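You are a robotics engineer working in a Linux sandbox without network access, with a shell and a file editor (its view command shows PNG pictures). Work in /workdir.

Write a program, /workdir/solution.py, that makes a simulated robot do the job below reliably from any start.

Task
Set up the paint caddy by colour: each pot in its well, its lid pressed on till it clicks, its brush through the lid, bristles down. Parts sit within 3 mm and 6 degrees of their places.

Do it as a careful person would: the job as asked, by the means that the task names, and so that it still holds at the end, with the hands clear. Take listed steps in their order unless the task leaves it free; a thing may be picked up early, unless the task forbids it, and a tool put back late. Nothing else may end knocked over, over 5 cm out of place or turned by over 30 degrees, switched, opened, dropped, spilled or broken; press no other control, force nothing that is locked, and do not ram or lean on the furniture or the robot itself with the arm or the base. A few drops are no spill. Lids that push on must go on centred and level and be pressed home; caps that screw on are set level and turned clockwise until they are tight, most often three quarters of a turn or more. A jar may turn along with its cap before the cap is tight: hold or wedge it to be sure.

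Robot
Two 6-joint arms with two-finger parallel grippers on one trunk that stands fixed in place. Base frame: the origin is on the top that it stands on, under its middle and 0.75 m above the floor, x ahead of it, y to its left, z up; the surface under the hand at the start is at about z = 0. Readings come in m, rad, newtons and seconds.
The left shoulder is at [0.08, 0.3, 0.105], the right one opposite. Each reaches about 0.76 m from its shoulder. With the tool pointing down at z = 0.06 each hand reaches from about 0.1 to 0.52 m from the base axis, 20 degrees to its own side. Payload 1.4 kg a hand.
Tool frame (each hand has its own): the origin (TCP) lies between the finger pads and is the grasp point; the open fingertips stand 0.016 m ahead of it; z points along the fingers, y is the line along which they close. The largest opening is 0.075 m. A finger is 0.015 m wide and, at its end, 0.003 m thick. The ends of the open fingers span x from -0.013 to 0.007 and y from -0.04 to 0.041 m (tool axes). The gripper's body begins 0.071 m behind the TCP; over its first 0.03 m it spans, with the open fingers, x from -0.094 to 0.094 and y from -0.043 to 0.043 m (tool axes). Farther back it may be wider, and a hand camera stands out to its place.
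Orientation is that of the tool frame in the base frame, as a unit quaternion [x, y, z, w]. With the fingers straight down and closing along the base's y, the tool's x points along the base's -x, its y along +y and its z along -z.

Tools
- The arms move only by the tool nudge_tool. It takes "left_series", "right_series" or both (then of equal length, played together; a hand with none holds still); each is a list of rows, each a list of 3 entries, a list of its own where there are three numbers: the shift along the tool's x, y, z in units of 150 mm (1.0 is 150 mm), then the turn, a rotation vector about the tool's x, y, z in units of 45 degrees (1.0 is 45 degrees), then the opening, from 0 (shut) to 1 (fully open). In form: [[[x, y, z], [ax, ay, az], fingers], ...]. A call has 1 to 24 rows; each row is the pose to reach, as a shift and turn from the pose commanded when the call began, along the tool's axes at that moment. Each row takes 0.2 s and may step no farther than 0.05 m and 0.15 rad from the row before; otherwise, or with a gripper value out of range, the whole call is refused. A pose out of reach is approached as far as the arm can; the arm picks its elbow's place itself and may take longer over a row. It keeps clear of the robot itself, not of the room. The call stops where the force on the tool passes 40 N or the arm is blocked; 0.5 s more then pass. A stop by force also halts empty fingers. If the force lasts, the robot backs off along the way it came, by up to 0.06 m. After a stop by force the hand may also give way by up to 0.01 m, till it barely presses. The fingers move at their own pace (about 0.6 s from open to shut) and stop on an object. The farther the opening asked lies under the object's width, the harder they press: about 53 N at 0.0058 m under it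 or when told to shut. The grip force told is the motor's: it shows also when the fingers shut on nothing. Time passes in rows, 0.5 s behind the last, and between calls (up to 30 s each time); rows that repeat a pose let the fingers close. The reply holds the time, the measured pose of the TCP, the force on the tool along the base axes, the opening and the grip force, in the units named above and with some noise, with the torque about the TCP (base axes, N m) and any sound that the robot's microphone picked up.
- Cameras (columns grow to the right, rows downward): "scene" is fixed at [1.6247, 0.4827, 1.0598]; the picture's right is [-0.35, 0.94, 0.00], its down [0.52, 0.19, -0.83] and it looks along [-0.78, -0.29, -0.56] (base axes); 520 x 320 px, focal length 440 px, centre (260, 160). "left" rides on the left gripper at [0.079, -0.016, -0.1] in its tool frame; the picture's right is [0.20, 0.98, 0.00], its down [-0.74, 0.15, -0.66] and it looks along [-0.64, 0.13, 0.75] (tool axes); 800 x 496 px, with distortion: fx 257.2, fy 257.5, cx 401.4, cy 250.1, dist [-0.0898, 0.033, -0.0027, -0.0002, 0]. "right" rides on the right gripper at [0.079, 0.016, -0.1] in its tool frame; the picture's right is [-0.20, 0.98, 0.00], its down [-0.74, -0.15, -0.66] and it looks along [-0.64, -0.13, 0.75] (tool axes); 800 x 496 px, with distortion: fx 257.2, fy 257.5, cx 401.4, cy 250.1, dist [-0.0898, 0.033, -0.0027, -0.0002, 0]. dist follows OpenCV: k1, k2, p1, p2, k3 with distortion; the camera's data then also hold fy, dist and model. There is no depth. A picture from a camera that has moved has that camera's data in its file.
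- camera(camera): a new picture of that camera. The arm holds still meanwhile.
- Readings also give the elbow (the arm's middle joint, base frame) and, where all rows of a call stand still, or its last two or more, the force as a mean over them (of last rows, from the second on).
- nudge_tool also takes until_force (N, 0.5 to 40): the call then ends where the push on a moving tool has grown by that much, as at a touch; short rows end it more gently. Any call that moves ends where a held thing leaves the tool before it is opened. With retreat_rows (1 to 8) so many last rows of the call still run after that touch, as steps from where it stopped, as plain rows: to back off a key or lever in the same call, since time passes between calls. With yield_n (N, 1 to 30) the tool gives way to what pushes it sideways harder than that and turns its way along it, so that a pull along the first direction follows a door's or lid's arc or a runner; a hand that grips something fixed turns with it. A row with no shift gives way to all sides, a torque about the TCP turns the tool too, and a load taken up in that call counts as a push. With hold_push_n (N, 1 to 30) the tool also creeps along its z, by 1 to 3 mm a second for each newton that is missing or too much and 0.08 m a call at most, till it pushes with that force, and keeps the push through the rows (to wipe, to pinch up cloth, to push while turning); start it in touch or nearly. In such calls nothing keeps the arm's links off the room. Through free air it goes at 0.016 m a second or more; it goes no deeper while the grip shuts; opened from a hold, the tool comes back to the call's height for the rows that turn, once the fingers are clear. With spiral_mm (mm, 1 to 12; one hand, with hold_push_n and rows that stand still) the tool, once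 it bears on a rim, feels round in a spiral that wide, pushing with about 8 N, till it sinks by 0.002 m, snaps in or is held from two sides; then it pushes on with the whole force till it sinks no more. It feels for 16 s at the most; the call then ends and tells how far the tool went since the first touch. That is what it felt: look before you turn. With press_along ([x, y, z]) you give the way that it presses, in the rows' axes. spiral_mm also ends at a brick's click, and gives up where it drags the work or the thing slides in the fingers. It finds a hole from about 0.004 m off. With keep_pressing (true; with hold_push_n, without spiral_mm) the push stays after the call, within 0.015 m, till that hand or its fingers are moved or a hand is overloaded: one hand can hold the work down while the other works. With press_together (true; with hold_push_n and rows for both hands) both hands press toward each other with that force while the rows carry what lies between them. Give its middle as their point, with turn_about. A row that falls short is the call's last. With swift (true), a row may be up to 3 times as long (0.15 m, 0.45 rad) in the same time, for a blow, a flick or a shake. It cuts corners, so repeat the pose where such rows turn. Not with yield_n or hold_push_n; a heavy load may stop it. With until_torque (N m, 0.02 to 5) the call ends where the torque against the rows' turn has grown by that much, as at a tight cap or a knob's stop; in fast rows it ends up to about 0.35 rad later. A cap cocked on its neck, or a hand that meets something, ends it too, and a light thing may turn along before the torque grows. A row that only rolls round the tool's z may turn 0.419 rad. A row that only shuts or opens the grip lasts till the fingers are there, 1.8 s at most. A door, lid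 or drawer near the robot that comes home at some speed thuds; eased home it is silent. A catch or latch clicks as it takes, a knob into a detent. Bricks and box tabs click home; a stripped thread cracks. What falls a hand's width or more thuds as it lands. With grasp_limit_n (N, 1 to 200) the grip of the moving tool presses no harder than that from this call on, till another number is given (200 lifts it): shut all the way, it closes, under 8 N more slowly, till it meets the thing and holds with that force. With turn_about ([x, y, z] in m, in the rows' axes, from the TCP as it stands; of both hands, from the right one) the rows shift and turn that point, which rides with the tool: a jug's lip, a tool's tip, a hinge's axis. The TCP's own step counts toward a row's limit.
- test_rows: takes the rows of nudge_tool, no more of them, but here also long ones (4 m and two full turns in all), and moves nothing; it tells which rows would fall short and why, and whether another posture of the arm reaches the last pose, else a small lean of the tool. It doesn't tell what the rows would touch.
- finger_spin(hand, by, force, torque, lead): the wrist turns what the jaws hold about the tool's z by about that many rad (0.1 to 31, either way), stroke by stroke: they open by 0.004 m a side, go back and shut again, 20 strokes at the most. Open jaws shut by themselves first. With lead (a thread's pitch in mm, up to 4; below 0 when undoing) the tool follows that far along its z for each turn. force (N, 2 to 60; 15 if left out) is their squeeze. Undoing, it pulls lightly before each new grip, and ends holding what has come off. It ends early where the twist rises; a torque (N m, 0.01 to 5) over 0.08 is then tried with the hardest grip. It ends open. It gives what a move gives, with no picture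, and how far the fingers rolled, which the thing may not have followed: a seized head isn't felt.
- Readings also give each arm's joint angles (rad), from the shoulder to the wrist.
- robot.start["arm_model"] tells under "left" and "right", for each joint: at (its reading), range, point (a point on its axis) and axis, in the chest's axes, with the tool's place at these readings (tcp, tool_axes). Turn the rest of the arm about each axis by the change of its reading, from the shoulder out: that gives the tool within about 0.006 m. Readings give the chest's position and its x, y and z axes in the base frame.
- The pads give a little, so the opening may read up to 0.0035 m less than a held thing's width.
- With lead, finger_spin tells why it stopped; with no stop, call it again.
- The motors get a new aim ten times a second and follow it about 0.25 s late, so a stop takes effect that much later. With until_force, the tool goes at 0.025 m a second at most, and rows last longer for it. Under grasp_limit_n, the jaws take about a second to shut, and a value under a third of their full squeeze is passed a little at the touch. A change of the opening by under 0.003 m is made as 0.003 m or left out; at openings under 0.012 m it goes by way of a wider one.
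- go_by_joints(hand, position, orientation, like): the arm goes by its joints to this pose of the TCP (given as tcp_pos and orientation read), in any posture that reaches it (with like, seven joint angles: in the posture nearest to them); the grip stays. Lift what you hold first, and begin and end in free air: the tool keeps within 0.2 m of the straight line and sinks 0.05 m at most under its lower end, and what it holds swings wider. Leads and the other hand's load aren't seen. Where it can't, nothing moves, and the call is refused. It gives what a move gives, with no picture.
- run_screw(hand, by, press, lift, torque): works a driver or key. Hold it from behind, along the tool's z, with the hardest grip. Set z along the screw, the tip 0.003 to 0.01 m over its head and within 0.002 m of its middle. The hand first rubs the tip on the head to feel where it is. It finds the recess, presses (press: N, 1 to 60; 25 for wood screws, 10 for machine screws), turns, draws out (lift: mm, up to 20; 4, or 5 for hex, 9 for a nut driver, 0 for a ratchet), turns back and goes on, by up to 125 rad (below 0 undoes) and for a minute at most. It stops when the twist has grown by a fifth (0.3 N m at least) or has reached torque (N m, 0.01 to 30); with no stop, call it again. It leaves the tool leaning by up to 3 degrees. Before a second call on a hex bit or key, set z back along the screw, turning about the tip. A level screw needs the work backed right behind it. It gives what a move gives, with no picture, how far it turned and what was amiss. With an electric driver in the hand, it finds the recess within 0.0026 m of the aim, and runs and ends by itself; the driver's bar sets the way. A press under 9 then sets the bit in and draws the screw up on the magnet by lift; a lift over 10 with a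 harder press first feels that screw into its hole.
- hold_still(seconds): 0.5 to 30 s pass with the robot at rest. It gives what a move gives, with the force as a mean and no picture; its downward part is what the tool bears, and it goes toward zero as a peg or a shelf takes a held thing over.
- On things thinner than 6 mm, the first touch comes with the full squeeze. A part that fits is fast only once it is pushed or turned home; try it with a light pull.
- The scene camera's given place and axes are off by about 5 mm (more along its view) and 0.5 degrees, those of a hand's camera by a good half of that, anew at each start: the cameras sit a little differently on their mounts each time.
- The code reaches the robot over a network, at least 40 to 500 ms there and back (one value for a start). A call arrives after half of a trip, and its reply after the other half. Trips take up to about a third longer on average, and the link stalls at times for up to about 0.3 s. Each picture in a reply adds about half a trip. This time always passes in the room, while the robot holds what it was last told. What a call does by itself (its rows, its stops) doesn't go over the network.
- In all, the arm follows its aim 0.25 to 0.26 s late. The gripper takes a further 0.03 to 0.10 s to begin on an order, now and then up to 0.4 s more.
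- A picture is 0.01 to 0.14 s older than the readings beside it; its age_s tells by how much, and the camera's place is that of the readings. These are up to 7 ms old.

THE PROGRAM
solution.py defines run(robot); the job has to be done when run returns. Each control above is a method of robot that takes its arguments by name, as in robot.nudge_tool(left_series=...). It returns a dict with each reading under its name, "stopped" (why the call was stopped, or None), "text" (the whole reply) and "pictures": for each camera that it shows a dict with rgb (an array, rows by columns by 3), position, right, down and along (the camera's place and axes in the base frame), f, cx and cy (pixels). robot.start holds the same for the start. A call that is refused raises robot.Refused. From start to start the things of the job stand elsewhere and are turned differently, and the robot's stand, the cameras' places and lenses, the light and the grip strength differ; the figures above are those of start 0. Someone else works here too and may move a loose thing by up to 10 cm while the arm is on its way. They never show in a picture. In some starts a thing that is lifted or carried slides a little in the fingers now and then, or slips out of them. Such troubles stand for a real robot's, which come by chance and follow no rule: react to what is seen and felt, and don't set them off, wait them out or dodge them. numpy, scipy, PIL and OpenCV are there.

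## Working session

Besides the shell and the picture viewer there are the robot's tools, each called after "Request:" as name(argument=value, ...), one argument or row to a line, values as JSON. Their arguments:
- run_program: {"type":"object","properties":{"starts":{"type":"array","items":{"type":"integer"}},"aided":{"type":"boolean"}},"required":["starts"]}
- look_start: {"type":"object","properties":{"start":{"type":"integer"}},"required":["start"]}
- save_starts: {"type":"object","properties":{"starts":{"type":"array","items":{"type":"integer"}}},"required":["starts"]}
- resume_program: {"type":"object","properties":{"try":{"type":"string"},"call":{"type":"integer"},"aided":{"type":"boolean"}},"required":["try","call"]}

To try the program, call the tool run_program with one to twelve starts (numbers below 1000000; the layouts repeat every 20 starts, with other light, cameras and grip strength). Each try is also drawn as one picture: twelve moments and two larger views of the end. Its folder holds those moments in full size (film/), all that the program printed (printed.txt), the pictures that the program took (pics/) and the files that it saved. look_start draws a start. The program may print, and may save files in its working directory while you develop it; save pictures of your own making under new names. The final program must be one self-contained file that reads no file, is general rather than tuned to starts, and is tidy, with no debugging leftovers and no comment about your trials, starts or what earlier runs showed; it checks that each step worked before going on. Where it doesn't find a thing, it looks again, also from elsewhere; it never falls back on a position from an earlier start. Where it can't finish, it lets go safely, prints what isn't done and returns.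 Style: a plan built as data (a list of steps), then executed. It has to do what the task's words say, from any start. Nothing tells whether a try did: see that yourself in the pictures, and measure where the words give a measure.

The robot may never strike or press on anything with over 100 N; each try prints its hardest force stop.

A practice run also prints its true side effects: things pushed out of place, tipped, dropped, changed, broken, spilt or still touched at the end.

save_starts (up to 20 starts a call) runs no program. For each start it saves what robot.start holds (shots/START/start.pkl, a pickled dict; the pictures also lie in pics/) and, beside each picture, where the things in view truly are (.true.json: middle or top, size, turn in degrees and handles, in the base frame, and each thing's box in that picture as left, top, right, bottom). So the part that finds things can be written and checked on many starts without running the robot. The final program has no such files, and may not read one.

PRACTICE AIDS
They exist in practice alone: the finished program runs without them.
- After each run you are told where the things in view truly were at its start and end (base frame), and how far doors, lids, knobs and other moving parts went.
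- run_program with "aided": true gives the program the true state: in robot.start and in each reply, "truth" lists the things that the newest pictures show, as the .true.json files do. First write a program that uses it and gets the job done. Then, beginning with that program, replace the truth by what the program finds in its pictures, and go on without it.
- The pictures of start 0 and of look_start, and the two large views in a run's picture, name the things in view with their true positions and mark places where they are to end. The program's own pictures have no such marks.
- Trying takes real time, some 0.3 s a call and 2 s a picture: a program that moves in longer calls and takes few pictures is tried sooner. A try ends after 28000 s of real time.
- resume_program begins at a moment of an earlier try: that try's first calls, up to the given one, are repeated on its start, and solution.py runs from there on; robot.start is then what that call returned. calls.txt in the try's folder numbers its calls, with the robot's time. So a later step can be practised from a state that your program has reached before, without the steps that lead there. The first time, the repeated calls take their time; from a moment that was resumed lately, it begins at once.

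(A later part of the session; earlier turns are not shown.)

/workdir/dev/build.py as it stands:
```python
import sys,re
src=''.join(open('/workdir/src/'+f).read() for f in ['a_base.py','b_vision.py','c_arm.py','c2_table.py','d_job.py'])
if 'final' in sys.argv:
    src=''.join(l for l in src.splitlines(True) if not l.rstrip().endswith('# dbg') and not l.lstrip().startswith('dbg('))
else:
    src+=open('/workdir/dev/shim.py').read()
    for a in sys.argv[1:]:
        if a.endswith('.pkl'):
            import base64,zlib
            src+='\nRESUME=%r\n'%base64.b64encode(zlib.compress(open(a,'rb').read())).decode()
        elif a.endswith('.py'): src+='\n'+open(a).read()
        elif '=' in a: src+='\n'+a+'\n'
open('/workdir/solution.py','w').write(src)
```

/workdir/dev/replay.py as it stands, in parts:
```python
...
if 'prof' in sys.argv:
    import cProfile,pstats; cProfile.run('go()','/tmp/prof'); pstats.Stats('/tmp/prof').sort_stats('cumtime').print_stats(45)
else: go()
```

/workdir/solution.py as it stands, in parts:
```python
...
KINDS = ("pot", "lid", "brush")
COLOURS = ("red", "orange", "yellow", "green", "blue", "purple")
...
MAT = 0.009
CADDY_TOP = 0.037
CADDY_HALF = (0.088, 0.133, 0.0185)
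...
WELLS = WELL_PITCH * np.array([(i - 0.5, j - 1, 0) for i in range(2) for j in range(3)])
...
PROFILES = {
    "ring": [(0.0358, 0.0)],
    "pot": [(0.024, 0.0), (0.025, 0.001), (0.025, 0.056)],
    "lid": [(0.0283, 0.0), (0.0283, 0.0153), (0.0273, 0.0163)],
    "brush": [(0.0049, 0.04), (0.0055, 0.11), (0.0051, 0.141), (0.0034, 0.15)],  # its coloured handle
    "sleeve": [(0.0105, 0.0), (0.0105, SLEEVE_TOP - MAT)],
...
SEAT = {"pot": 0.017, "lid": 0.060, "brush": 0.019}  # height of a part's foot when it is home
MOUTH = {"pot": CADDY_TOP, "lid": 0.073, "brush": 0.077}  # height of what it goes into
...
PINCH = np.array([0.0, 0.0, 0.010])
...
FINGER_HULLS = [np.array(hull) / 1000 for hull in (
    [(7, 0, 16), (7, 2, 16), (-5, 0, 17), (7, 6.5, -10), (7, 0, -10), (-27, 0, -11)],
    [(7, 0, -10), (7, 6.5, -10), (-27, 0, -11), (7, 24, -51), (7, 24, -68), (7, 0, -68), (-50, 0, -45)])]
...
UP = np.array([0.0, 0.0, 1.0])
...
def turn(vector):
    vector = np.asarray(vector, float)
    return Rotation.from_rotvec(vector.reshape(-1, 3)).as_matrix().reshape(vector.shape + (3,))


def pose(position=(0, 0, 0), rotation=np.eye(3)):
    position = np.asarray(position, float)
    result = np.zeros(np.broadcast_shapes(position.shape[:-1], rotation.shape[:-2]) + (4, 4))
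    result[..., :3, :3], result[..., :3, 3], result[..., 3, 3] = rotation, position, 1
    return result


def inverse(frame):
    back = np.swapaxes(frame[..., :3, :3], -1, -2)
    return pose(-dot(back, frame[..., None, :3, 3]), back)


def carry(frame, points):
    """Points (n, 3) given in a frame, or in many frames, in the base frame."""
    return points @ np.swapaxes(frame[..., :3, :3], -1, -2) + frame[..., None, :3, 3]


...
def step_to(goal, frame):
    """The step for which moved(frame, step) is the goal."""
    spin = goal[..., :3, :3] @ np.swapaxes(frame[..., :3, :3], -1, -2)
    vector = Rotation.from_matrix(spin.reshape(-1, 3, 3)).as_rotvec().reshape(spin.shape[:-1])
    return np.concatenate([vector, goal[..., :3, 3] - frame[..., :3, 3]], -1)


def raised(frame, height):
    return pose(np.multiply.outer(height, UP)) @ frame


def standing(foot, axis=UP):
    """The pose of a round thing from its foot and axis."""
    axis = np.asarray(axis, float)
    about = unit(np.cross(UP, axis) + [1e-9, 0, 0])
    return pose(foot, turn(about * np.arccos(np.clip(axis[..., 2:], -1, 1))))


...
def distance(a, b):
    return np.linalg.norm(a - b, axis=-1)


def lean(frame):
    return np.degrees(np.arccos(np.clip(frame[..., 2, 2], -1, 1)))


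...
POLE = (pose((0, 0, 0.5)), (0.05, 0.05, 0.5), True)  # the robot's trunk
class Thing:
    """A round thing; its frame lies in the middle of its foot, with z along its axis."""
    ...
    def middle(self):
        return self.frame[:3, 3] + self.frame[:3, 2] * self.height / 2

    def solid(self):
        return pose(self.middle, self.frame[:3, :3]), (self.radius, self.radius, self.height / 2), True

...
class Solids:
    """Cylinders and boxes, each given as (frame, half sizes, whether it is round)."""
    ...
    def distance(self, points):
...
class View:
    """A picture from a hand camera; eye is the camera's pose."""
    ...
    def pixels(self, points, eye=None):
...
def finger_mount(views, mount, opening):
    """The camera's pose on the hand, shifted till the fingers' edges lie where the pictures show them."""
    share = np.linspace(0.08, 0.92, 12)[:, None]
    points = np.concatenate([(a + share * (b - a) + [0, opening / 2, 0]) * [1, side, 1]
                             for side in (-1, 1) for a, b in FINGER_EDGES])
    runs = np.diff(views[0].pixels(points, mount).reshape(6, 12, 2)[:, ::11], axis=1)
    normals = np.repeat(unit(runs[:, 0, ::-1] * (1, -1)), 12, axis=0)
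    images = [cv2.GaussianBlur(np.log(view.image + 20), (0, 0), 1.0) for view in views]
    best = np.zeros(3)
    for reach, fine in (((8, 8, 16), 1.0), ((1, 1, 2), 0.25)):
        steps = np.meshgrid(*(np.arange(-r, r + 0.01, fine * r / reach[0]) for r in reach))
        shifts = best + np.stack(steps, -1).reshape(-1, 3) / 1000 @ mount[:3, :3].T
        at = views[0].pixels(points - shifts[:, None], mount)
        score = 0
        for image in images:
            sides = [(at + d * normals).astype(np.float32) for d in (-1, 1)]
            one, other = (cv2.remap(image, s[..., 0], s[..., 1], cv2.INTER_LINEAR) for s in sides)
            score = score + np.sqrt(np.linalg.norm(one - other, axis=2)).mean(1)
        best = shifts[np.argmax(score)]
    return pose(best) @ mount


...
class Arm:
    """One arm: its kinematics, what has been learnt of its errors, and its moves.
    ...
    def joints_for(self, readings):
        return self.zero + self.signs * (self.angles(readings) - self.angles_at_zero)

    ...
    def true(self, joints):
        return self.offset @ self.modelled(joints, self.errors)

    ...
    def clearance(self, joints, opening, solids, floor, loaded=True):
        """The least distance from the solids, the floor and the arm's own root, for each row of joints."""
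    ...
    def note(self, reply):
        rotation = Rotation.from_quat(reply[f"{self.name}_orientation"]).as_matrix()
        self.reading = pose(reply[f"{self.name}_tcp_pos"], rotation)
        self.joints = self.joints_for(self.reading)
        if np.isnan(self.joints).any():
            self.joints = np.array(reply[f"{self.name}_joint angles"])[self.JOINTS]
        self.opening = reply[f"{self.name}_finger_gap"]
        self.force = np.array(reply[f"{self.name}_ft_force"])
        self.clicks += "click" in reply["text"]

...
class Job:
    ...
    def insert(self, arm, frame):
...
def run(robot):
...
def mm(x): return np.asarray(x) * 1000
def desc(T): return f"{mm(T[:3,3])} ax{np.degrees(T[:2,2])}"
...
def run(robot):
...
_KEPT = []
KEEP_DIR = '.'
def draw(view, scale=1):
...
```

```bash
cd /workdir; cat > dev/mock.py <<'E'
"""mock.py LAYOUT [events...]: run solution.py on a kinematic toy robot (logic test only). events: drop:KIND:COLOUR:POSE  move:KIND:COLOUR  slide:KIND:COLOUR"""
import sys,pickle,json,glob,os,time,numpy as np,cv2,shutil
G={}; exec(compile(open('/workdir/solution.py').read(),'/workdir/solution.py','exec'),G); globals().update({k:v for k,v in G.items() if not k.startswith('__')})
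N=int(sys.argv[1]); EV=[a.split(':') for a in sys.argv[2:] if ':' in a]
start=pickle.load(open(f'/workdir/shots/{N}/start.pkl','rb'))
tr=json.load(open(glob.glob(f'/workdir/shots/{N}/pics/*scene*.true.json')[0])); tr=tr['things'] if 'things' in tr else tr
RGB=dict(red=(190,35,35),orange=(235,110,30),yellow=(240,195,35),green=(45,130,50),blue=(40,85,170),purple=(110,50,150))
rng=np.random.default_rng(N)
cad=[t for t in tr if 'caddy' in t['name']]
by=[t['centre'][1] for t in tr if 'brush' in t['name']]
cc=cad[0]['centre'] if cad else [.39,np.mean(by),0]
CAD=pose((cc[0],cc[1],CADDY_TOP)); W=dict(zip(COLOURS,carry(CAD,WELLS)))
things=[]
for kind in KINDS:
    cs=[t['centre'] for t in tr if kind in t['name']]
    while len(cs)<6:
        c=np.mean(cs,0)+np.r_[rng.uniform(-.13,.13,2),0]
        if min(distance(c[:2],np.array(t['centre'][:2])) for t in tr+[{'centre':x} for x in cs])>.08 and abs(c[1]-cc[1])>.19: cs.append(c)
    things+=[Thing(kind,col,pose((c[0],c[1],MAT))) for col,c in zip(rng.permutation(COLOURS),cs)]
SL=[t.frame.copy() for t in things if t.kind=='brush']
get=lambda k,c:[t for t in things if t.kind==k and t.colour==c][0]
class Robot:
    replay=True
    class Refused(Exception): pass
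    def __init__(s):
        s.start=start; s.t=0; s.a={n:Arm(s,n) for n in ('left','right')}; s.np=0
        for a in s.a.values(): a.cmd=a.reading.copy(); a.pos=a.reading.copy(); a.gap=.075; a.f=0; a.load=None; a.worst=1
    def reply(s,text='',stopped=None):
        r=dict(stopped=stopped,text=text,time=s.t,pictures={})
        for n,a in s.a.items():
            r.update({n+'_tcp_pos':a.pos[:3,3].tolist(),n+'_orientation':Rotation.from_matrix(a.pos[:3,:3]).as_quat().tolist(),n+'_finger_gap':a.gap,n+'_ft_force':[0,0,a.f],n+'_joint angles':np.insert(a.joints_for(a.pos),2,0).tolist(),n+'_grasp_force':53. if a.load else 0.})
        return r
    def support(s,t):
        foot=t.frame[:3,3]
        if lean(t.frame)>20: return -1
        for c,w in W.items():
            d=distance(foot[:2],w[:2]); pot=get('pot',c); inw=distance(pot.frame[:2,3],w[:2])<.003 and pot is not t
            if t.kind=='pot' and d<.002: return SEAT['pot']
            if t.kind=='lid' and inw and d<.05:
                return (SEAT['lid']+(0 if getattr(t,'clicked',0) else .002)) if distance(foot[:2],pot.frame[:2,3])<.0015 else MOUTH['lid']
            if t.kind=='brush' and inw and d<.03: return SEAT['brush'] if d<.008 else MOUTH['brush']
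        return CADDY_TOP if (np.abs(foot[:2]-CAD[:2,3])<CADDY_HALF[:2]).all() else MAT
    def go_by_joints(s,hand,position,orientation):
        a=s.a[hand]; a.cmd=pose(position,Rotation.from_quat(orientation).as_matrix()); a.pos=a.cmd.copy(); s.t+=1; return s.reply()
    def hold_still(s,seconds): s.t+=seconds; return s.reply()
    def nudge_tool(s,**kw):
        (key,rows),=kw.items(); a=s.a[key.split('_')[0]]; base=a.cmd; text=''; assert 1<=len(rows)<=24
        s.t+=.7
        for sh,ro,g in rows:
            new=base@pose(np.array(sh)*.15,turn(np.array(ro)*np.pi/4)); st=step_to(new,a.cmd); s.t+=.2
            if np.linalg.norm(st[3:])>.05 or np.linalg.norm(st[:3])>.15 or not 0<=g<=1: raise s.Refused('row too long')
            q=a.joints_for(new)
            if not ((q>a.limits[:,0])&(q<a.limits[:,1])).all(): return s.reply('hand out of reach')
            before=a.pos; a.cmd=new; a.pos=new.copy(); a.f=0
            if a.load:
                t=a.load; t.frame=a.pos@a.rel; sup=s.support(t); low=t.frame[2,3]
                if (before@a.rel)[2,3]<sup+.0002 and getattr(t,'rests',None) is not None: sup=t.rests
                t.rests=None
                if low<sup-1e-4 and sup>0:
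                    a.f=800*(sup-low); a.pos=raised(before,sup-(before@a.rel)[2,3]) if sup-low>.008 else raised(a.pos,sup-low); t.frame=a.pos@a.rel; t.rests=sup
                    if t.kind=='lid' and MAT<sup<.07 and sup>.05 and a.f>14 and not getattr(t,'clicked',0): t.clicked=1; t.rests=None; text='sound: a click'
                for e in list(EV):
                    if e[1:3]==[t.kind,t.colour] and t.frame[2,3]>a.lifted+.05:
                        if e[0]=='drop':
                            EV.remove(e); a.load=None; a.gap=0; m=t.middle*(1,1,0)+np.r_[rng.uniform(-.02,.02,2),0]; an=rng.uniform(0,6.3); ax=np.r_[np.cos(an),np.sin(an),0]
                            if t.kind=='brush': m=m+(-.045,0,0); ax=np.r_[0,np.sign(ax[0]),0]
                            t.frame={'up':pose(m+UP*MAT),'lying':standing(m-ax*t.height/2+UP*(MAT+t.radius),ax),'flipped':standing(m+UP*(MAT+t.height),-UP)}[e[3]]
                            print('MOCK drop',t,desc(t.frame)); return s.reply(stopped='the held thing left the tool')
                        if e[0]=='slide':
                            EV.remove(e); a.rel=pose(PINCH)@pose((0,0,.003),turn([0,.15,0]))@pose(-PINCH)@a.rel; t.frame=a.pos@a.rel
            for e in list(EV):
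                t=get(*e[1:3])
                if e[0]=='move' and distance(t.middle,a.pos[:3,3])<.13:
                    EV.remove(e)
                    for _ in range(200):
                        p=t.frame[:3,3]+np.r_[rng.uniform(-.07,.07,2),0]
                        if min(distance(p[:2],o.middle[:2]) for o in things if o is not t)>.065 and abs(p[1]-cc[1])>.17: t.frame=pose(p); print('MOCK move',t,mm(p)); break
            want=g*.075; a.gap=want if not a.load else max(want,a.gap)
            if a.load and want>2*a.load.radius:
                t=a.load; a.load=None; t.rests=None; sup=s.support(t); print('MOCK release',t,desc(t.frame),'above %.1f'%mm(t.frame[2,3]-sup))
                if lean(t.frame)<20: t.frame=pose((*t.frame[:2,3],sup))
            elif not a.load and want<.004:
                for t in things:
                    p=carry(inverse(t.frame)@a.pos,PINCH[None])[0]
                    if np.hypot(*p[:2])<.011 and 0<p[2]<t.height+.003:
                        a.load=t; a.rel=inverse(a.pos)@t.frame; a.rel[1,3]-=carry(a.rel,UP[None]*p[2])[0,1]; a.gap=2*t.radius-.0015; a.lifted=t.frame[2,3]
            q=a.joints_for(a.pos)[None]; a.errors*=0
            sol=Solids([POLE,(raised(CAD,-CADDY_HALF[2]),CADDY_HALF,False)]+[t.solid() for t in things if t is not a.load and distance(t.middle,a.pos[:3,3])<.4 and not (a.gap<.004 and distance(t.middle,a.pos[:3,3])<.06)])
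            c=a.clearance(q,a.gap,sol,MAT-.003)[0]
            if c<-.002: print('MOCK HIT',a.name,'%.1f'%mm(c),mm(a.pos[:3,3]))
        return s.reply(text)
    def camera(s,camera):
        a=s.a[camera]; p=dict(start['pictures'][camera]); eye=a.pos@a.mount; s.t+=.25; s.np+=1
        im=np.full((496,800,3),135,np.uint8); v=View.__new__(View); v.focal=np.array([p['f'],p['fy']]); v.centre=np.array([p['cx'],p['cy']]); v.distortion=p['dist']; v.eye=eye
        def poly(pts,col):
            loc=(pts-eye[:3,3])@eye[:3,:3]; ok=(loc[:,2]>.012)&(np.abs(loc[:,:2]).max(1)<2.6*loc[:,2])
            if ok.sum()>3:
                m=np.zeros((496*2,1600),np.uint8); cv2.fillConvexPoly(big,cv2.convexHull(np.rint((v.pixels(pts[ok])*2+.5)*16).astype(np.int32)),col,cv2.LINE_8,4)
        big=np.full((992,1600,3),135,np.uint8)
        an=np.linspace(0,2*np.pi,48); circ=np.c_[np.cos(an),np.sin(an),0*an]
        def body(fr,prof,col):
            for (r0,h0),(r1,h1) in zip(prof,prof[1:]):
                n=max(1,int((h1-h0)/.015))
                for k in range(n): poly(carry(fr,np.vstack([circ*(r0+(r1-r0)*u/n)+UP*(h0+(h1-h0)*u/n) for u in (k,k+1)])),col)
        for c,w in W.items(): poly(w+circ*.0358,RGB[c])
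        items=[(t.middle,t) for t in things]+[(f[:3,3]+UP*.03,f) for f in SL]
        for m,t in sorted(items,key=lambda i:-distance(i[0][:2],eye[:2,3])+i[0][2]*.05):
            if not isinstance(t,Thing): body(t,PROFILES['sleeve'],(190,170,150)); continue
            prof=PROFILES[t.kind]; z=t.frame[2,3]
            if t.kind=='brush' and z<.03 and lean(t.frame)<20: prof=[(.0052,(.069 if z<.012 else .077)-z)]+prof[1:]
            if t.kind=='pot' and .012<z<.03 and lean(t.frame)<20: prof=[(.025,.037-z),prof[-1]]
            body(t.frame,prof,RGB[t.colour])
        for h in FINGER_HULLS:
            for side in (-1,1): poly(carry(a.pos,(h+[0,a.gap/2,0])*[1,side,1]),(45,45,45))
        im=cv2.GaussianBlur(cv2.resize(big,(800,496),interpolation=cv2.INTER_AREA),(0,0),.6); im[380:,250:550]=(52,50,51)
        cv2.imwrite(f'/tmp/mock/{s.np:03d}.png',im[...,::-1])
        p['rgb']=im; return dict(stopped=None,text='',pictures={camera:p})
shutil.rmtree('/tmp/mock',ignore_errors=True); os.makedirs('/tmp/mock'); os.chdir('/tmp/mock')
if 'ov' in sys.argv: os.makedirs('/tmp/ov',exist_ok=True); G['KEEP_DIR']='/tmp/ov'
r=Robot()
if 'prof' in sys.argv:
    import cProfile,pstats; cProfile.run('G["run"](r)','/tmp/prof'); pstats.Stats('/tmp/prof').sort_stats('cumtime').print_stats(50)
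else: G['run'](r)
bad=[f'{t} {desc(pose(-np.r_[W[t.colour][:2],SEAT[t.kind]])@t.frame)}' for t in things if distance(t.frame[:3,3],np.r_[W[t.colour][:2],SEAT[t.kind]])>.003 or (t.kind=='lid' and not getattr(t,'clicked',0))]
print('MOCK END t=%.0f pics=%d'%(r.t,r.np),'bad:',len(bad),bad[:4])
E
python3 dev/build.py "ONLY=('green','orange')"; time python3 dev/mock.py 7 2>&1 | grep -v "step\|search\|sight" | cut -c1-200 | tail -70
```

```text
[109 p22 178s] left 2.4
[110 p22 179s] REPLY nudge_tool None ['sound: a click']
[110 p22 179s] press 8 [-0.   0.   2.4] ax[0. 0.] [ 0.  0. 15.] 1
[111 p22 181s] press 16 [ 0.   0.  13.4] ax[0. 0.] [ 0.  0. 38.] 1
[112 p22 182s] press 24 [ 0.   0.  13.4] ax[0. 0.] [ 0.   0.  42.8] 1
[113 p22 184s] press 32 [ 0.   0.  13.4] ax[0. 0.] [ 0.   0.  55.4] 1
[114 p22 188s] eased [-1.9 -1.6 13.4] ax[0.8 0.6] [0.  0.  3.8]
MOCK release orange lid [344.5 -76.6  73. ] ax[0.6 0.4] above 0.0
[117 p23 190s] placed orange lid [-1.8 -2.  13.7] ax[-0.1 -0.3] <46 s1.00 c0.66> 
[117 p23 190s] placed orange lid [-1.4 -1.4  0.1] ax[ 0. -0.] <6 s0.75 c0.11> 
CHECKPOINT 117
[117 p23 190s] choose green lid [ 372.5 -280.1    9.4] ax[-0. -0.] right cost 8.1 tilt 15.0 yaw 0.0  [ 434. -163.   60.]
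[117 p23 190s] go right 2 [[344.0, -79.0, 139.0], [370.0, -280.0, 72.0]]
[119 p24 194s] pick green lid [ 372.7 -280.     9.4] ax[-0.  0.] change [-0.1  0.1 -0.   0.2  0.2  0.1] hand off [ 0.4 -0.2  0.1 -0.1 -0.2 41.7]
[120 p24 196s]    glide [ 0.   0.  31.8] [0. 0. 0.] [0 0 0]
[125 p24 200s] gap 55.1
[126 p24 202s] gap 55.1
[126 p24 202s] go right 2 [[370.0, -280.0, 106.0], [432.0, -164.0, 131.0]]
[127 p24 204s] gap 55.1
[128 p25 204s] load green lid <39 s1.00 c0.56> swell 0.00 slip [-0.3 -0.6  0.1  0.1  0.1  0. ]
[128 p25 204s] hover [-0.1  0.  50. ] ax[-0. -0.] 
[128 p25 204s] pot [-0.4 -0.5  0.1] ax[-0. -0.] <10 s0.91 c0.12> before [ 0.  -0.1  0.1] ax[-0.  0.] 
CHECKPOINT 128
[129 p25 206s]    glide [-0.  0. 31.] [0. 0. 0.] [0 0 0]
[138 p25 214s] left 2.4
[139 p25 215s] REPLY nudge_tool None ['sound: a click']
[139 p25 215s] press 8 [ 0.   0.  13.4] ax[ 0. -0.] [ 0.   0.  25.9] 2
[140 p25 217s] press 16 [ 0.   0.  13.4] ax[ 0. -0.] [ 0.   0.  33.5] 2
[141 p25 218s] press 24 [ 0.   0.  13.4] ax[ 0. -0.] [ 0.   0.  48.9] 2
[142 p25 220s] press 32 [ 0.   0.  13.4] ax[ 0. -0.] [ 0.   0.  63.3] 2
[143 p25 224s] eased [-2.3 -0.9 13.4] ax[0.9 0.3] [0.  0.  4.4]
MOCK release green lid [ 432.1 -163.9   73. ] ax[1.  0.4] above 0.0
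[146 p26 227s] placed green lid [-2.3 -1.  13.4] ax[-0.6 -0.1] <45 s0.98 c0.66> 
[146 p26 227s] placed green lid [-1.6 -0.7  0.1] ax[-0. -0.] <7 s0.78 c0.13> 
CHECKPOINT 146
[146 p26 227s] choose orange brush [249.6   0.7   9.5] ax[0. 0.] right cost 5.0 tilt 30.0 yaw 82.0  [346. -75.  19.]
[146 p26 227s] go right 2 [[430.0, -165.0, 139.0], [249.0, -4.0, 205.0]]
[148 p27 231s] pick orange brush [249.9  -0.6   9.5] ax[0. 0.] change [-0.  -0.1 -0.   0.3 -1.3 -0. ] hand off [-0.1  0.4 -0.1 -0.3  1.4 65. ]
[149 p27 232s]    glide [-0. -0. 55.] [-0.  0.  0.] [0 0 0]
[156 p27 239s] gap 9.5
[157 p27 241s] gap 9.5
[157 p27 241s] go right 2 [[249.0, -6.0, 215.0], [342.0, -78.0, 236.0]]
[158 p27 244s] gap 9.5
[159 p28 244s] load orange brush <77 s1.00 c0.66> swell 0.16 slip [ 0.2 -5.9 -0.1  0.2  0.   0.3]
[159 p28 244s] hover [ 0.6  0.5 85.6] ax[-0.3 -0.2] 
[160 p28 245s]    glide [-0.  0. 76.] [0. 0. 0.] [0 0 0]
[170 p28 254s] left 0.2
MOCK release orange brush [346.  -75.1  19. ] ax[0.3 0.2] above -0.0
[173 p29 256s] placed orange brush [-1.1 -0.8  2.8] ax[-0.8 -0.4] <56 s1.00 c0.75> 
[173 p29 256s] placed orange brush [-0.1 -0.1  0. ] ax[-0.  0.] <56 s1.00 c0.75> 
CHECKPOINT 173
[173 p29 256s] choose green brush [ 249.9 -150.3    9.4] ax[-0.  0.] right cost 5.6 tilt 30.0 yaw 75.0  [ 434. -163.   19.]
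[173 p29 256s] go right 2 [[342.0, -78.0, 218.0], [249.0, -155.0, 205.0]]
[175 p30 260s] pick green brush [ 249.6 -150.7    9.6] ax[ 0. -0.] change [ 0.1  0.2 -0.  -0.2 -0.4  0.2] hand off [ 0.1 -0.1 -0.1  0.2  0.5 64.7]
[176 p30 261s]    glide [-0. -0. 55.] [-0.   0.1  0. ] [0 0 0]
[183 p30 267s] gap 9.5
[184 p30 269s] gap 9.5
[184 p30 269s] go right 2 [[248.0, -156.0, 215.0], [429.0, -165.0, 236.0]]
[185 p30 272s] gap 9.5
[186 p31 272s] load green brush <77 s1.00 c0.66> swell 0.16 slip [ 0.3 -6.7 -0.2  0.2  0.   0.4]
[186 p31 272s] hover [ 0.8  0.4 85.6] ax[-0.4 -0.1] 
[187 p31 273s]    glide [-0.  0. 76.] [0. 0. 0.] [0 0 0]
[197 p31 282s] left 0.2
MOCK release green brush [ 434.1 -163.1   19. ] ax[0.4 0.1] above -0.0
[200 p32 285s] placed green brush [-1.9 -0.5  2.1] ax[-0.2 -0.1] <55 s1.00 c0.73> 
[200 p32 285s] placed green brush [ 0.  -0.1  0. ] ax[ 0. -0.] <55 s1.00 c0.73> 
CHECKPOINT 200
[200 p32 285s] go right 2 [[429.0, -165.0, 218.0], [305.0, -414.0, 210.0]]
real 43 cpu 44
MOCK END t=289 pics=32 bad: 14 ['purple pot [-10. 301.  -8.] ax[0. 0.]', 'yellow pot [-79. 170.  -8.] ax[0. 0.]', 'red pot [ 95. 366.  -8.] ax[0. 0.]', 'blue pot [-61. 205.  -8.] ax[0. 0.]']
real	0m44.401s
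user	0m39.669s
sys	0m6.396s
```

Request:
run_program(
  starts=[7],
  aided=true,
)

```text
start 7: the program ran to its end; ended at 342 s after 201 calls; force stops 0; side effects: none; picture: runs/007_start7/film.png
truly, at the start (base frame, m): non-spill pot middle [0.424, 0.314, 0.037], turned -75.0 degrees; stubby brush middle [0.25, -0.15, 0.084], turned 0.0 degrees; non-spill pot middle [0.267, 0.183, 0.037], turned 23.0 degrees; stubby brush middle [0.25, 0.0, 0.084], turned 0.0 degrees; non-spill pot middle [0.441, 0.203, 0.037], turned 14.0 degrees; stubby brush middle [0.25, -0.1, 0.084], turned 0.0 degrees; non-spill pot middle [0.373, 0.13, 0.037], turned 0.0 degrees; stubby brush middle [0.25, -0.2, 0.084], turned 0.0 degrees; non-spill pot middle [0.461, 0.13, 0.037], turned 0.0 degrees; stubby brush middle [0.25, 0.05, 0.084], turned 0.0 degrees; non-spill pot middle [0.301, 0.289, 0.037], turned -70.0 degrees; stubby brush middle [0.25, -0.05, 0.084], turned 0.0 degrees; funnel lid middle [0.373, -0.28, 0.017], turned 0.0 degrees; funnel lid middle [0.461, -0.365, 0.017], turned 0.0 degrees; funnel lid middle [0.183, -0.32, 0.017], turned -161.0 degrees; funnel lid middle [0.461, -0.28, 0.017], turned 0.0 degrees
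truly, at the end (base frame, m): non-spill pot middle [0.424, 0.314, 0.037], turned -75.0 degrees; stubby brush middle [0.25, -0.15, 0.084], turned 0.0 degrees; non-spill pot middle [0.433, -0.075, 0.045], turned 7.0 degrees; stubby brush middle [0.435, -0.073, 0.096], turned -51.0 degrees; non-spill pot middle [0.441, 0.203, 0.037], turned 14.0 degrees; stubby brush middle [0.25, -0.1, 0.084], turned 0.0 degrees; non-spill pot middle [0.345, 0.013, 0.045], turned -22.0 degrees; stubby brush middle [0.347, 0.015, 0.096], turned 7.0 degrees; non-spill pot middle [0.461, 0.13, 0.037], turned 0.0 degrees; stubby brush middle [0.25, 0.05, 0.084], turned 0.0 degrees; non-spill pot middle [0.301, 0.289, 0.037], turned -70.0 degrees; stubby brush middle [0.25, -0.05, 0.084], turned 0.0 degrees; funnel lid middle [0.373, -0.28, 0.017], turned 0.0 degrees; funnel lid middle [0.433, -0.075, 0.069], turned 60.0 degrees; funnel lid middle [0.183, -0.32, 0.017], turned -161.0 degrees; funnel lid middle [0.345, 0.013, 0.069], turned 82.0 degrees
8 c0.73> off [ 3.9  0.3 -3.8  0.9 -0.6  0.4]
[174 p29 306s] pick green brush [ 252.1 -195.7    8.6] ax[ 0. -0.] change [ 0.6  0.2 -0.  -1.2 -0.2  0.3] hand off [-2.7 -9.2 -4.3  5.6  1.7 65.9]
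[175 p29 308s]    glide [ 0.3 -1.3 56. ] [-12.5   8.7  -1.1] [0.7 2.1 2.1]
[176 p29 308s]    step [-0.8  1.1 46.4] [ 5.6 -6.7  2.6] [1.6 0.2 2.2]
[177 p29 309s]    step [-0.6  0.1 42.9] [ 5.2 -4.3  0.3] [1.3 1.2 1.1]
[178 p29 310s]    step [ 0.4 -0.3 30.9] [ 3.5 -2.4 -4.4] [1.4 0.7 0.5]
[179 p29 311s]    step [ 0.1 -0.4 19.4] [ 3.  -2.6 -2.6] [0.9 0.1 2.2]
[180 p29 312s]    step [ 0.7 -0.1  7.2] [ 5.  -6.5 -4. ] [2.  1.1 2.4]
[181 p29 313s]    step [0.9 0.1 0.9] [ 3.7 -4.4 -2.7] [1.6 0.5 1.8]
[182 p29 314s] gap 9.4
[183 p29 316s] gap 9.4
[183 p29 316s] go right 2 [[247.0, -199.0, 213.0], [342.0, 17.0, 237.0]]
[184 p29 320s] gap 9.4
[185 p30 320s] load green brush <74 s0.99 c0.65> swell -0.06 slip [  4.1 -33.6  -2.4  -1.2  -0.6   1.2]
[185 p30 320s] sight right <139 s1.00 c0.36> off [ 1.   2.3 -1.7  0.9  0.4  0.2]
[185 p30 320s] hover [ 4.8  5.  87.4] ax[-1.5 -1.4] TRUE mid [348.  16. 182.] tilt 0 mine-true [ 1.1  7.2 -0.5]
[186 p30 322s]    glide [ 1.9  2.5 79.7] [ 3.2 -8.5  0. ] [0.5 1.1 1. ]
[187 p30 323s]    step [-2.7 -3.6 59.1] [-25.   19.2   0.2] [1.5 2.5 2. ]
[188 p30 324s]    step [-2.  -3.7 59.1] [-25.   19.1   0.2] [-1.4 -1.3 -1.3]
[189 p30 324s]    step [ 1.8  2.6 57.4] [-13.9   8.4   2. ] [0.9 0.6 1. ]
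[190 p30 326s]    step [ 0.2  0.4 41.3] [-25.5  19.1   2. ] [2.8 2.8 1.6]
[191 p30 326s]    step [-0.2  0.2 36.7] [-19.5  14.9   3.2] [0.2 1.6 0.7]
[192 p30 327s]    step [ 0.5 -0.6 27.4] [-21.8  16.5   0.4] [2.  1.8 0.7]
[193 p30 328s]    step [-1.   0.2 18.7] [-25.5  19.1   2. ] [2.4 3.  1.1]
[194 p30 329s]    step [-0.6 -1.1 10.5] [-25.1  19.3   0.2] [2.9 3.6 2.5]
[195 p30 330s]    step [-0.7 -0.6  3.1] [-25.1  19.3   0.2] [1.2 2.7 0.5]
[196 p30 331s]    step [0.5 0.3 1.6] [-21.8  16.5   0.4] [1.  2.5 0.5]
[197 p30 332s]    step [0.5 0.7 0.8] [-21.8  16.6   0.4] [2.3 2.4 2.1]
[197 p30 332s] left 0.8
[200 p31 335s] sight right <173 s1.00 c0.45> off [ 0.8  2.1 -0.4  0.5 -0.4 -0.7]
[200 p31 335s] placed green brush [ 1.9  1.4 -2.6] ax[2.3 2.8] <58 s0.92 c0.84> TRUE mid [347.  15.  96.] tilt 4 mine-true [ 0.1  7.1 -1.2]
[200 p31 335s] placed green brush [4.3 5.4 0.5] ax[-0.   0.1] <60 s0.92 c0.87> TRUE mid [347.  15.  96.] tilt 4 mine-true [ 0.1  7.1 -1.2]
CHECKPOINT 200
[200 p31 335s] go right 2 [[343.0, 19.0, 222.0], [305.0, -414.0, 209.0]]
real 641 cpu 39
```

```bash
cd /workdir; grep -v "search\|sight\| go \|gap" runs/007_start7/printed.txt | cut -c1-200 | awk '/choose orange pot/{f=1} f' | head -150
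```

```text
[36 p13 99s] choose orange pot [264.5 188.3   8.9] ax[-0. -0.] left cost 9.2 tilt 30.0 yaw -30.0  [434.7 -66.9  17. ]
[38 p14 109s] pick orange pot [264.8 187.6   6.5] ax[-0. -0.] change [ 0.4 -0.1  0.   0.3 -0.8 -2.4] hand off [ 3.9 18.2 -1.  -2.2 -0.6 55.1]
[39 p14 111s]    glide [-0.8 -1.9 46.9] [-1.3  7.1  0.7] [ 0.3 -0.6  1.6]
[40 p14 112s]    step [-0.1 -1.4 39.2] [-0.   2.3 -1. ] [ 0.  -0.5  1. ]
[41 p14 113s]    step [ 1.   0.9 35.1] [ 2.  -2.2  2. ] [ 0.5 -0.8  1.6]
[42 p14 114s]    step [ 0.6  0.5 25. ] [-0.5 -6.1 -0.6] [ 0.9 -0.4  0.7]
[43 p14 115s]    step [-0.2  1.6 12.6] [-1.6 -7.9  1.4] [ 0.2 -0.5  1.4]
[44 p14 116s]    step [-0.4 -0.3  0.7] [-0.3 -8.6 -2.8] [-0.6  1.2  1.9]
[48 p15 124s] load orange pot <64 s0.98 c0.71> swell 0.10 slip [ 0.4 11.8 -0.3 -0.6  0.4 -3.3]
[48 p15 124s] hover [ 1.8  2.4 98. ] ax[0.1 0.1] TRUE mid [435. -72. 144.] tilt 1 mine-true [ 0.6  7.5 -4.5]
[49 p15 126s]    glide [-0.6  3.3 29.9] [14.8 20.2 -1.1] [ 3.7 -3.5  1.7]
[50 p15 127s]    step [-0.   1.  28.9] [-0.3  4.  -1.6] [ 1.5 -0.8  0.5]
[51 p15 128s]    step [ 0.3 -0.8 28.6] [-3.1  0.4 -4.2] [ 0.9 -0.5 -0.2]
[52 p15 129s]    step [ 0.1 -0.7 25.7] [-3.1  0.4 -4.2] [ 1.6 -3.   1.7]
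[53 p15 130s]    step [-0.3 -0.2 24.3] [-0.6  1.4 -4. ] [-0.4 -0.4 -0.4]
[54 p15 131s]    step [-0.5  0.  17.3] [-0.6  1.4 -4. ] [ 2.8 -3.2  0.5]
[55 p15 132s]    step [ 0.4 -1.  15.4] [-5.6 -0.6 -4.5] [ 0.7 -1.3  0.9]
[56 p15 133s]    step [-0.8  0.6  6. ] [-0.7  1.4 -4. ] [ 2.4 -1.9  0.7]
[57 p15 134s]    step [-0.2 -0.   2.6] [-3.8 -1.4 -4. ] [ 2.1 -1.5  0.3]
[58 p15 135s]    step [ 0.6 -1.1  2.1] [-7.7 -4.5 -3.1] [-0.7  0.2 -0.1]
[59 p15 136s]    step [ 1.1 -0.8 -0. ] [-8.4 -6.3 -2.9] [ 2.4 -2.6  1.2]
[59 p15 136s] left -0.0
[62 p16 139s] placed orange pot [ 5.2 -4.  -3.1] ax[-4.8  4.1] <36 s0.88 c0.45> TRUE mid [435. -75.  45.] tilt 0 mine-true [ 0.6  7.6 -0. ]
[62 p16 139s] placed orange pot [ 0.   0.4 -0.5] ax[0. 0.] <31 s0.72 c0.47> TRUE mid [435. -75.  45.] tilt 0 mine-true [ 0.6  7.6 -0. ]
CHECKPOINT 62
[62 p16 139s] choose green pot [372.6 136.4   7.1] ax[-0.  0.] left cost 6.8 tilt 15.0 yaw -30.0  [345.4  19.7  17. ]
[64 p17 144s] pick green pot [370.7 137.4   9.1] ax[-0. -0.] change [ 0.3 -0.1  0.  -1.8  1.   2. ] hand off [-6.2 -4.3 -2.3  6.4 -5.1 55.8]
[65 p17 146s]    glide [ 0.6 -1.  46.9] [2.9 9.7 2.3] [ 1.9 -1.2  1.5]
[66 p17 147s]    step [-1.4  0.4 36.5] [1.9 5.9 2.4] [ 2.4 -0.8  1.4]
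[67 p17 148s]    step [-0.3 -0.3 35.5] [-1.4  0.7  2.4] [ 1.6 -1.9  0.5]
[68 p17 149s]    step [ 0.8 -1.1 25.5] [-3.8 -9.   2.1] [ 1.8 -0.6  1.5]
[69 p17 150s]    step [-0.6  0.1 13.6] [-3.9 -9.1  2.1] [ 0.5 -0.7  0.2]
[70 p17 151s]    step [1.4 0.7 4.9] [-10.6 -17.8   3.3] [-0.3 -0.7  0.1]
[71 p17 152s]    step [-0.   0.6  0.2] [ -8.6 -18.4   3.5] [ 0.2 -0.5  0.9]
[75 p18 158s] load green pot <55 s1.00 c0.60> swell 0.02 slip [-2.  20.1  0.6 -1.1  0.4  1.2]
[75 p18 158s] hover [ 1.8  3.9 87.7] ax[ 0.2 -1.1] TRUE mid [347.  17. 134.] tilt 1 mine-true [ 0.   5.7 -1.2]
[76 p18 160s]    glide [ 0.9  2.3 34. ] [13.7  6.2 11.1] [ 2.9 -2.1  0.6]
[77 p18 161s]    step [-0.3  1.  30.8] [4.2 3.3 4.3] [ 3.  -3.2  0.7]
[78 p18 162s]    step [ 1.2 -0.6 28.8] [ 0.9 -3.8  4.8] [ 2.3 -1.3  1.1]
[79 p18 163s]    step [-0.1  0.4 25.4] [3.6 1.4 2.7] [ 0.6 -1.6 -0.1]
[80 p18 164s]    step [ 0.1 -0.1 21.1] [ 2.  -2.2  2.9] [ 1.4 -1.9  0.4]
[81 p18 165s]    step [ 0.1 -0.6 14.8] [-0.7 -3.4  1.9] [ 0.3  0.6 -0.2]
[82 p18 166s]    step [ 0.1 -0.4  9.8] [-1.6 -5.2  2. ] [ 1.1 -2.   0.5]
[83 p18 167s]    step [0.1 0.3 4.2] [-2.7 -6.8  3.9] [ 3.  -3.2  0.8]
[84 p18 168s]    step [ 0.2 -0.3  2.1] [-4.5 -6.   3.6] [ 0.  -0.4  0.7]
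[85 p18 169s]    step [ 0.1 -0.7  0.3] [-5.  -7.9  2. ] [ 0.9 -0.2  0.7]
[85 p18 169s] left 0.3
[88 p19 171s] placed green pot [ 3.1 -4.1 -5.5] ax[-0.2  2.7] <41 s0.89 c0.50> TRUE mid [345.  13.  45.] tilt 0 mine-true [0.2 6.2 0.3]
[88 p19 171s] placed green pot [-0.2  1.8 -0.5] ax[0. 0.] <35 s0.78 c0.49> TRUE mid [345.  13.  45.] tilt 0 mine-true [0.2 6.2 0.3]
CHECKPOINT 88
[88 p19 171s] choose orange lid [ 466.2 -356.7    8.5] ax[-0.  0.] right cost 10.1 tilt 20.0 yaw -22.0  [434.7 -66.9  60. ]
[91 p20 182s] pick orange lid [ 465.8 -355.1    8.6] ax[0. 0.] change [ 0.   0.2  0.  -0.4  1.7  0.1] hand off [12.9  9.9  3.7 -5.3 -1.6 43.6]
[92 p20 184s]    glide [-0.2 -1.4 39.5] [  9.2 -11.7   4.4] [-0.1 -0.8  1.2]
[93 p20 185s]    step [-0.2  1.6 22.5] [-3.  -1.5  3.5] [ 1.1 -0.8  1.3]
[94 p20 186s]    step [ 0.4  1.3 21.2] [-3.1 -1.5  3.5] [ 0.5 -0.3  1.4]
[95 p20 187s]    step [0.9 0.2 9.4] [-2.8 -1.6  1.5] [-0.1 -0.7  1.2]
[96 p20 188s]    step [ 0.5 -0.6 -0.1] [-4.4 -1.4 -0.8] [0.3 0.5 0.3]
[100 p21 196s] load orange lid <39 s0.91 c0.61> swell -0.00 slip [  3.1 -10.6  -1.1  -0.6  -0.5  -0.4]
[100 p21 196s] hover [ 2.2 -3.  50.9] ax[-1.2  0.2] TRUE mid [435. -78. 120.] tilt 1 mine-true [ 1.1  8.4 -0.3]
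[100 p21 196s] pot [-1.3 -1.8 -0.3] ax[-0. -0.] <17 s0.89 c0.21> before [ 0.   0.4 -0.5] ax[0. 0.] TRUE mid [435. -75.  45.] tilt 0 mine-true [-0.2  8.5 -0.5]
CHECKPOINT 100
[101 p21 198s]    glide [ 0.8 -2.4 36.9] [ -2.4 -12.5 -12.3] [1.1 0.5 1.4]
[102 p21 199s]    step [-0.6  0.8 24.1] [-0.4  1.  -2.9] [0.6 0.9 0.9]
[103 p21 200s]    step [-0.   0.4 19.8] [-0.5  0.9 -2.9] [-0.3 -0.3  0.5]
[104 p21 201s]    step [ 0.2 -0.4 15.7] [-3.   2.1 -3.2] [-1.1 -0.9  1.2]
[105 p21 202s]    step [ 0.5 -0.  11.5] [ 0.2 -0.9 -3. ] [1.3 0.2 0.9]
[106 p21 203s]    step [-0.6 -0.2  6.3] [-3.   2.1 -3.2] [ 0.6 -0.3  0.1]
[107 p21 204s]    step [0.1 0.9 3.3] [ 0.3 -1.2 -2.4] [1.2 0.9 1.3]
[108 p21 205s]    step [0.3 0.3 1.3] [ 1.  -3.1 -2.4] [0.9 0.4 3.2]
[109 p21 206s]    step [1.2 0.6 1.2] [ 3.5 -4.3 -2.2] [3.2 1.9 5.6]
[109 p21 206s] left 1.2
[110 p21 207s] press 8 [ 1.1 -0.4  0.3] ax[-0.3 -0.1] [-1.6 -0.6  8.6] 0
[111 p21 209s] press 16 [ 0.8 -0.5 -1. ] ax[-0.1  0.1] [-2.3 -1.5 16. ] 0
[112 p21 211s] REPLY nudge_tool None ['heard: snap']
[112 p21 211s] press 24 [-0.3 -0.2 -3. ] ax[0.  0.4] [-2.7 -2.  23. ] 0
[113 p21 213s] press 32 [-2.  -1.8 -9.6] ax[0.8 0.9] [-1.  -1.4 30.3] 0
[114 p21 218s] eased [ 1.5  0.2 -0.5] ax[-0.6  0.1] [-3.1 -1.5  3.4]
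[117 p22 220s] placed orange lid [0.5 0.5 0.6] ax[-1.3 -0.8] <44 s1.00 c0.63> TRUE mid [435. -74.  69.] tilt 0 mine-true [ 1.2  7.7 -1.3]
[117 p22 220s] placed orange lid [1.1 0.8 0.2] ax[-0. -0.] <44 s1.00 c0.63> TRUE mid [435. -74.  69.] tilt 0 mine-true [ 1.2  7.7 -1.3]
CHECKPOINT 117
[117 p22 220s] choose green lid [ 464.3 -270.1    8.5] ax[0. 0.] right cost 8.8 tilt 20.0 yaw 0.0  [345.4  19.7  60. ]
[119 p23 227s] pick green lid [ 464.6 -271.7    8.7] ax[0. 0.] change [ 0.  -0.3  0.   0.3 -1.6  0.2] hand off [ 1.5 12.6 15.3  0.1  4.5 38. ]
[120 p23 229s]    glide [-0.2  0.9 29.8] [0.9 8.2 7.1] [-1.3  0.1 -0.3]
[121 p23 230s]    step [ 1.8  0.7 27.5] [ 1.1 -1.6  7.3] [1.9 1.3 1.6]
[122 p23 231s]    step [-1.8  0.4 18. ] [1.3 4.2 5.2] [1.5 0.1 1.3]
[123 p23 232s]    step [ 2.1  0.4 14.2] [  3.9 -18.    5.9] [-0.3 -0.1  0.7]
[124 p23 233s]    step [0.9 0.5 1. ] [  3.8 -15.7   5.9] [0.1 0.4 0.9]
[128 p24 244s] load green lid <45 s0.98 c0.66> swell -0.00 slip [ 1.8  1.6 -0.7 -1.1 -0.5 -0.9]
[128 p24 244s] hover [ 2.4 -2.  52.2] ax[-0.6  0.3] TRUE mid [348.  12. 120.] tilt 1 mine-true [0.6 5.2 0.6]
[128 p24 244s] pot [-0.6 -1.3 -0.3] ax[-0.  0.] <13 s0.62 c0.23> before [-0.2  1.8 -0.5] ax[0. 0.] TRUE mid [345.  14.  45.] tilt 0 mine-true [ 0.2  7.5 -0.5]
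CHECKPOINT 128
[129 p24 245s]    glide [ 1.5 -3.4 33.5] [ -7.2  -4.5 -16.3] [1.1 0.7 1.1]
[130 p24 246s]    step [ 1.2  0.8 26.6] [ 5.3 -5.9 -3.3] [ 0.3 -0.9  0.1]
[131 p24 247s]    step [-0.2  0.2 18.6] [ 2.7 -0.8  0.5] [0.2 0.2 0.8]
[132 p24 248s]    step [-1.1 -0.5 13.1] [1.4 0.7 0.7] [-0.6 -0.1  1.6]
[133 p24 249s]    step [-1.2 -0.1 12.1] [1.4 0.7 0.7] [-0.2 -1.5  0.1]
[134 p24 250s]    step [ 0.   0.2 10.4] [ 4.  -2.8  3. ] [ 0.4 -0.6  1.2]
[135 p24 251s]    step [0.3 0.1 5.1] [ 2.7 -1.3  3.2] [-0.4 -0.7  0.9]
[136 p24 252s]    step [-0.1 -0.3  2.8] [1.3 0.1 3.4] [2.  0.5 3. ]
[137 p24 253s]    step [ 0.1 -0.5  1.9] [ 1.2 -2.7  2.9] [ 1.9 -0.3  6.9]
[137 p24 253s] left 1.9
[138 p24 254s] press 8 [ 0.4 -1.5  1.6] ax[-0.2  0. ] [-0.5 -1.5  7.6] 0
[139 p24 256s] press 16 [ 1.1 -2.2  0.5] ax[-0.2  0.2] [-1.  -1.2 15.4] 0
[140 p24 258s] REPLY nudge_tool None ['heard: snap']
[140 p24 258s] press 24 [ 0.9 -3.5 -1.9] ax[0.1 0.4] [-1.7 -1.7 23.1] 0
[141 p24 260s] press 32 [-1.6 -4.6 -8.1] ax[0.6 1.2] [-1.3 -1.6 31.6] 0
[142 p24 265s] eased [ 0.5 -1.2  0.8] ax[-0.3 -0.2] [-1.6 -1.6  5.4]
[145 p25 268s] placed green lid [0.3 1.4 0.8] ax[-0.1 -0.1] <43 s0.93 c0.66> TRUE mid [347.  15.  69.] tilt 0 mine-true [-1.4  5.3 -0. ]
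[145 p25 268s] placed green lid [0.5 2.2 0.2] ax[-0. -0.] <43 s0.93 c0.66> TRUE mid [347.  15.  69.] tilt 0 mine-true [-1.4  5.3 -0. ]
CHECKPOINT 145
[145 p25 268s] choose orange brush [249.8   4.7   9. ] ax[0. 0.] right cost 5.5 tilt 35.0 yaw 82.0  [434.7 -66.9  19. ]
[147 p26 272s] pick orange brush [249.4   4.6   9.1] ax[ 0. -0.] change [ 0.8  0.1 -0.  -0.4 -0.2  0.1] hand off [ -9.9 -17.7  -2.5   7.1   3.5  63.1]
[148 p26 274s]    glide [ 3.6  0.6 51.6] [-16.4  -4.   -2.9] [1.7 1.4 1.6]
[149 p26 275s]    step [ 0.6 -1.1 47.7] [-1.9  0.7 -0.7] [1.3 1.7 0.7]
[150 p26 276s]    step [-0.1  0.2 44.1] [-0.6  1.2  2.5] [1.3 2.  0.5]
[151 p26 277s]    step [-1.7 -0.  31.6] [-0.1  4.4  1.9] [2.2 2.6 2. ]
[152 p26 278s]    step [-0.8 -0.5 19.6] [0.9 3.4 0.3] [1.  2.  0.8]
[153 p26 279s]    step [0.5 0.6 9.1] [ 3.9  1.  -1.9] [1.6 2.9 1.3]
[154 p26 280s]    step [-1.2 -1.4 -2. ] [-3.   5.7 -2.1] [1.6 1.6 0.6]
[158 p27 286s] load orange brush <71 s0.95 c0.65> swell 0.28 slip [  3.5 -16.2  -2.1   0.   -0.7  -0. ]
[158 p27 286s] hover [-1.1  3.8 88.7] ax[-1.  -0.6] TRUE mid [429. -72. 184.] tilt 1 mine-true [ 4.4  6.6 -1.5]
[159 p27 288s]    glide [-2.2  2.7 83.5] [ 9.1 -7.8 11.7] [0.1 0.9 2. ]
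[160 p27 289s]    step [-1.5 -1.3 66.3] [-8.1  9.3  1.3] [-0.5  0.3  0.5]
[161 p27 290s]    step [ 1.3  0.8 66. ] [-3.4  2.2  0.1] [0.6 0.4 0.5]
[162 p27 291s]    step [-0.1 -0.3 62.2] [-7.5  7.5  1.2] [ 0.8 -1.4 -0.2]
[163 p27 292s]    step [ 1.1  0.4 49. ] [-11.2  13.1   0.5] [2.4 1.3 0.7]
[164 p27 293s]    step [-0.8 -0.4 36.4] [-16.5  24.1   0.2] [3.2 0.3 1.1]
[165 p27 294s]    step [-0.2 -0.1 29.2] [-15.4  20.5  -0.1] [2.8 2.3 0.7]
[166 p27 295s]    step [-0.5 -0.2 20.1] [-14.7  22.6   2.4] [3.3 3.  2. ]
[167 p27 296s]    step [-0.7 -0.4 12.8] [-18.4  24.1  -1. ] [1.1 1.  1.2]
[168 p27 297s]    step [ 0.  -0.2  4.9] [-17.8  21.8  -0.6] [1.6 0.6 1.3]
[169 p27 298s]    step [-0.5  0.4  0.6] [-15.9  22.3   0. ] [2.  0.7 1.3]
[169 p27 298s] left 0.6
[172 p28 301s] placed orange brush [-0.4 -0.6 -1.5] ax[3.6 2.5] <49 s0.75 c0.87> TRUE mid [435. -73.  96.] tilt 4 mine-true [ 0.9  7.6 -1.4]
[172 p28 301s] placed orange brush [5.1 3.5 0.6] ax[-0.   0.1] <50 s0.77 c0.87> TRUE mid [435. -73.  96.] tilt 4 mine-true [ 0.9  7.6 -1.4]
CHECKPOINT 172
[172 p28 301s] choose green brush [ 253.4 -195.6    8.3] ax[0. 0.] right cost 5.2 tilt 30.0 yaw 38.0  [345.4  19.7  19. ]
[174 p29 306s] pick green brush [ 252.1 -195.7    8.6] ax[ 0. -0.] change [ 0.6  0.2 -0.  -1.2 -0.2  0.3] hand off [-2.7 -9.2 -4.3  5.6  1.7 65.9]
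[175 p29 308s]    glide [ 0.3 -1.3 56. ] [-12.5   8.7  -1.1] [0.7 2.1 2.1]
[176 p29 308s]    step [-0.8  1.1 46.4] [ 5.6 -6.7  2.6] [1.6 0.2 2.2]
[177 p29 309s]    step [-0.6  0.1 42.9] [ 5.2 -4.3  0.3] [1.3 1.2 1.1]
[178 p29 310s]    step [ 0.4 -0.3 30.9] [ 3.5 -2.4 -4.4] [1.4 0.7 0.5]
[179 p29 311s]    step [ 0.1 -0.4 19.4] [ 3.  -2.6 -2.6] [0.9 0.1 2.2]
[180 p29 312s]    step [ 0.7 -0.1  7.2] [ 5.  -6.5 -4. ] [2.  1.1 2.4]
[181 p29 313s]    step [0.9 0.1 0.9] [ 3.7 -4.4 -2.7] [1.6 0.5 1.8]
[185 p30 320s] load green brush <74 s0.99 c0.65> swell -0.06 slip [  4.1 -33.6  -2.4  -1.2  -0.6   1.2]
[185 p30 320s] hover [ 4.8  5.  87.4] ax[-1.5 -1.4] TRUE mid [348.  16. 182.] tilt 0 mine-true [ 1.1  7.2 -0.5]
[186 p30 322s]    glide [ 1.9  2.5 79.7] [ 3.2 -8.5  0. ] [0.5 1.1 1. ]
[187 p30 323s]    step [-2.7 -3.6 59.1] [-25.   19.2   0.2] [1.5 2.5 2. ]
[188 p30 324s]    step [-2.  -3.7 59.1] [-25.   19.1   0.2] [-1.4 -1.3 -1.3]
```

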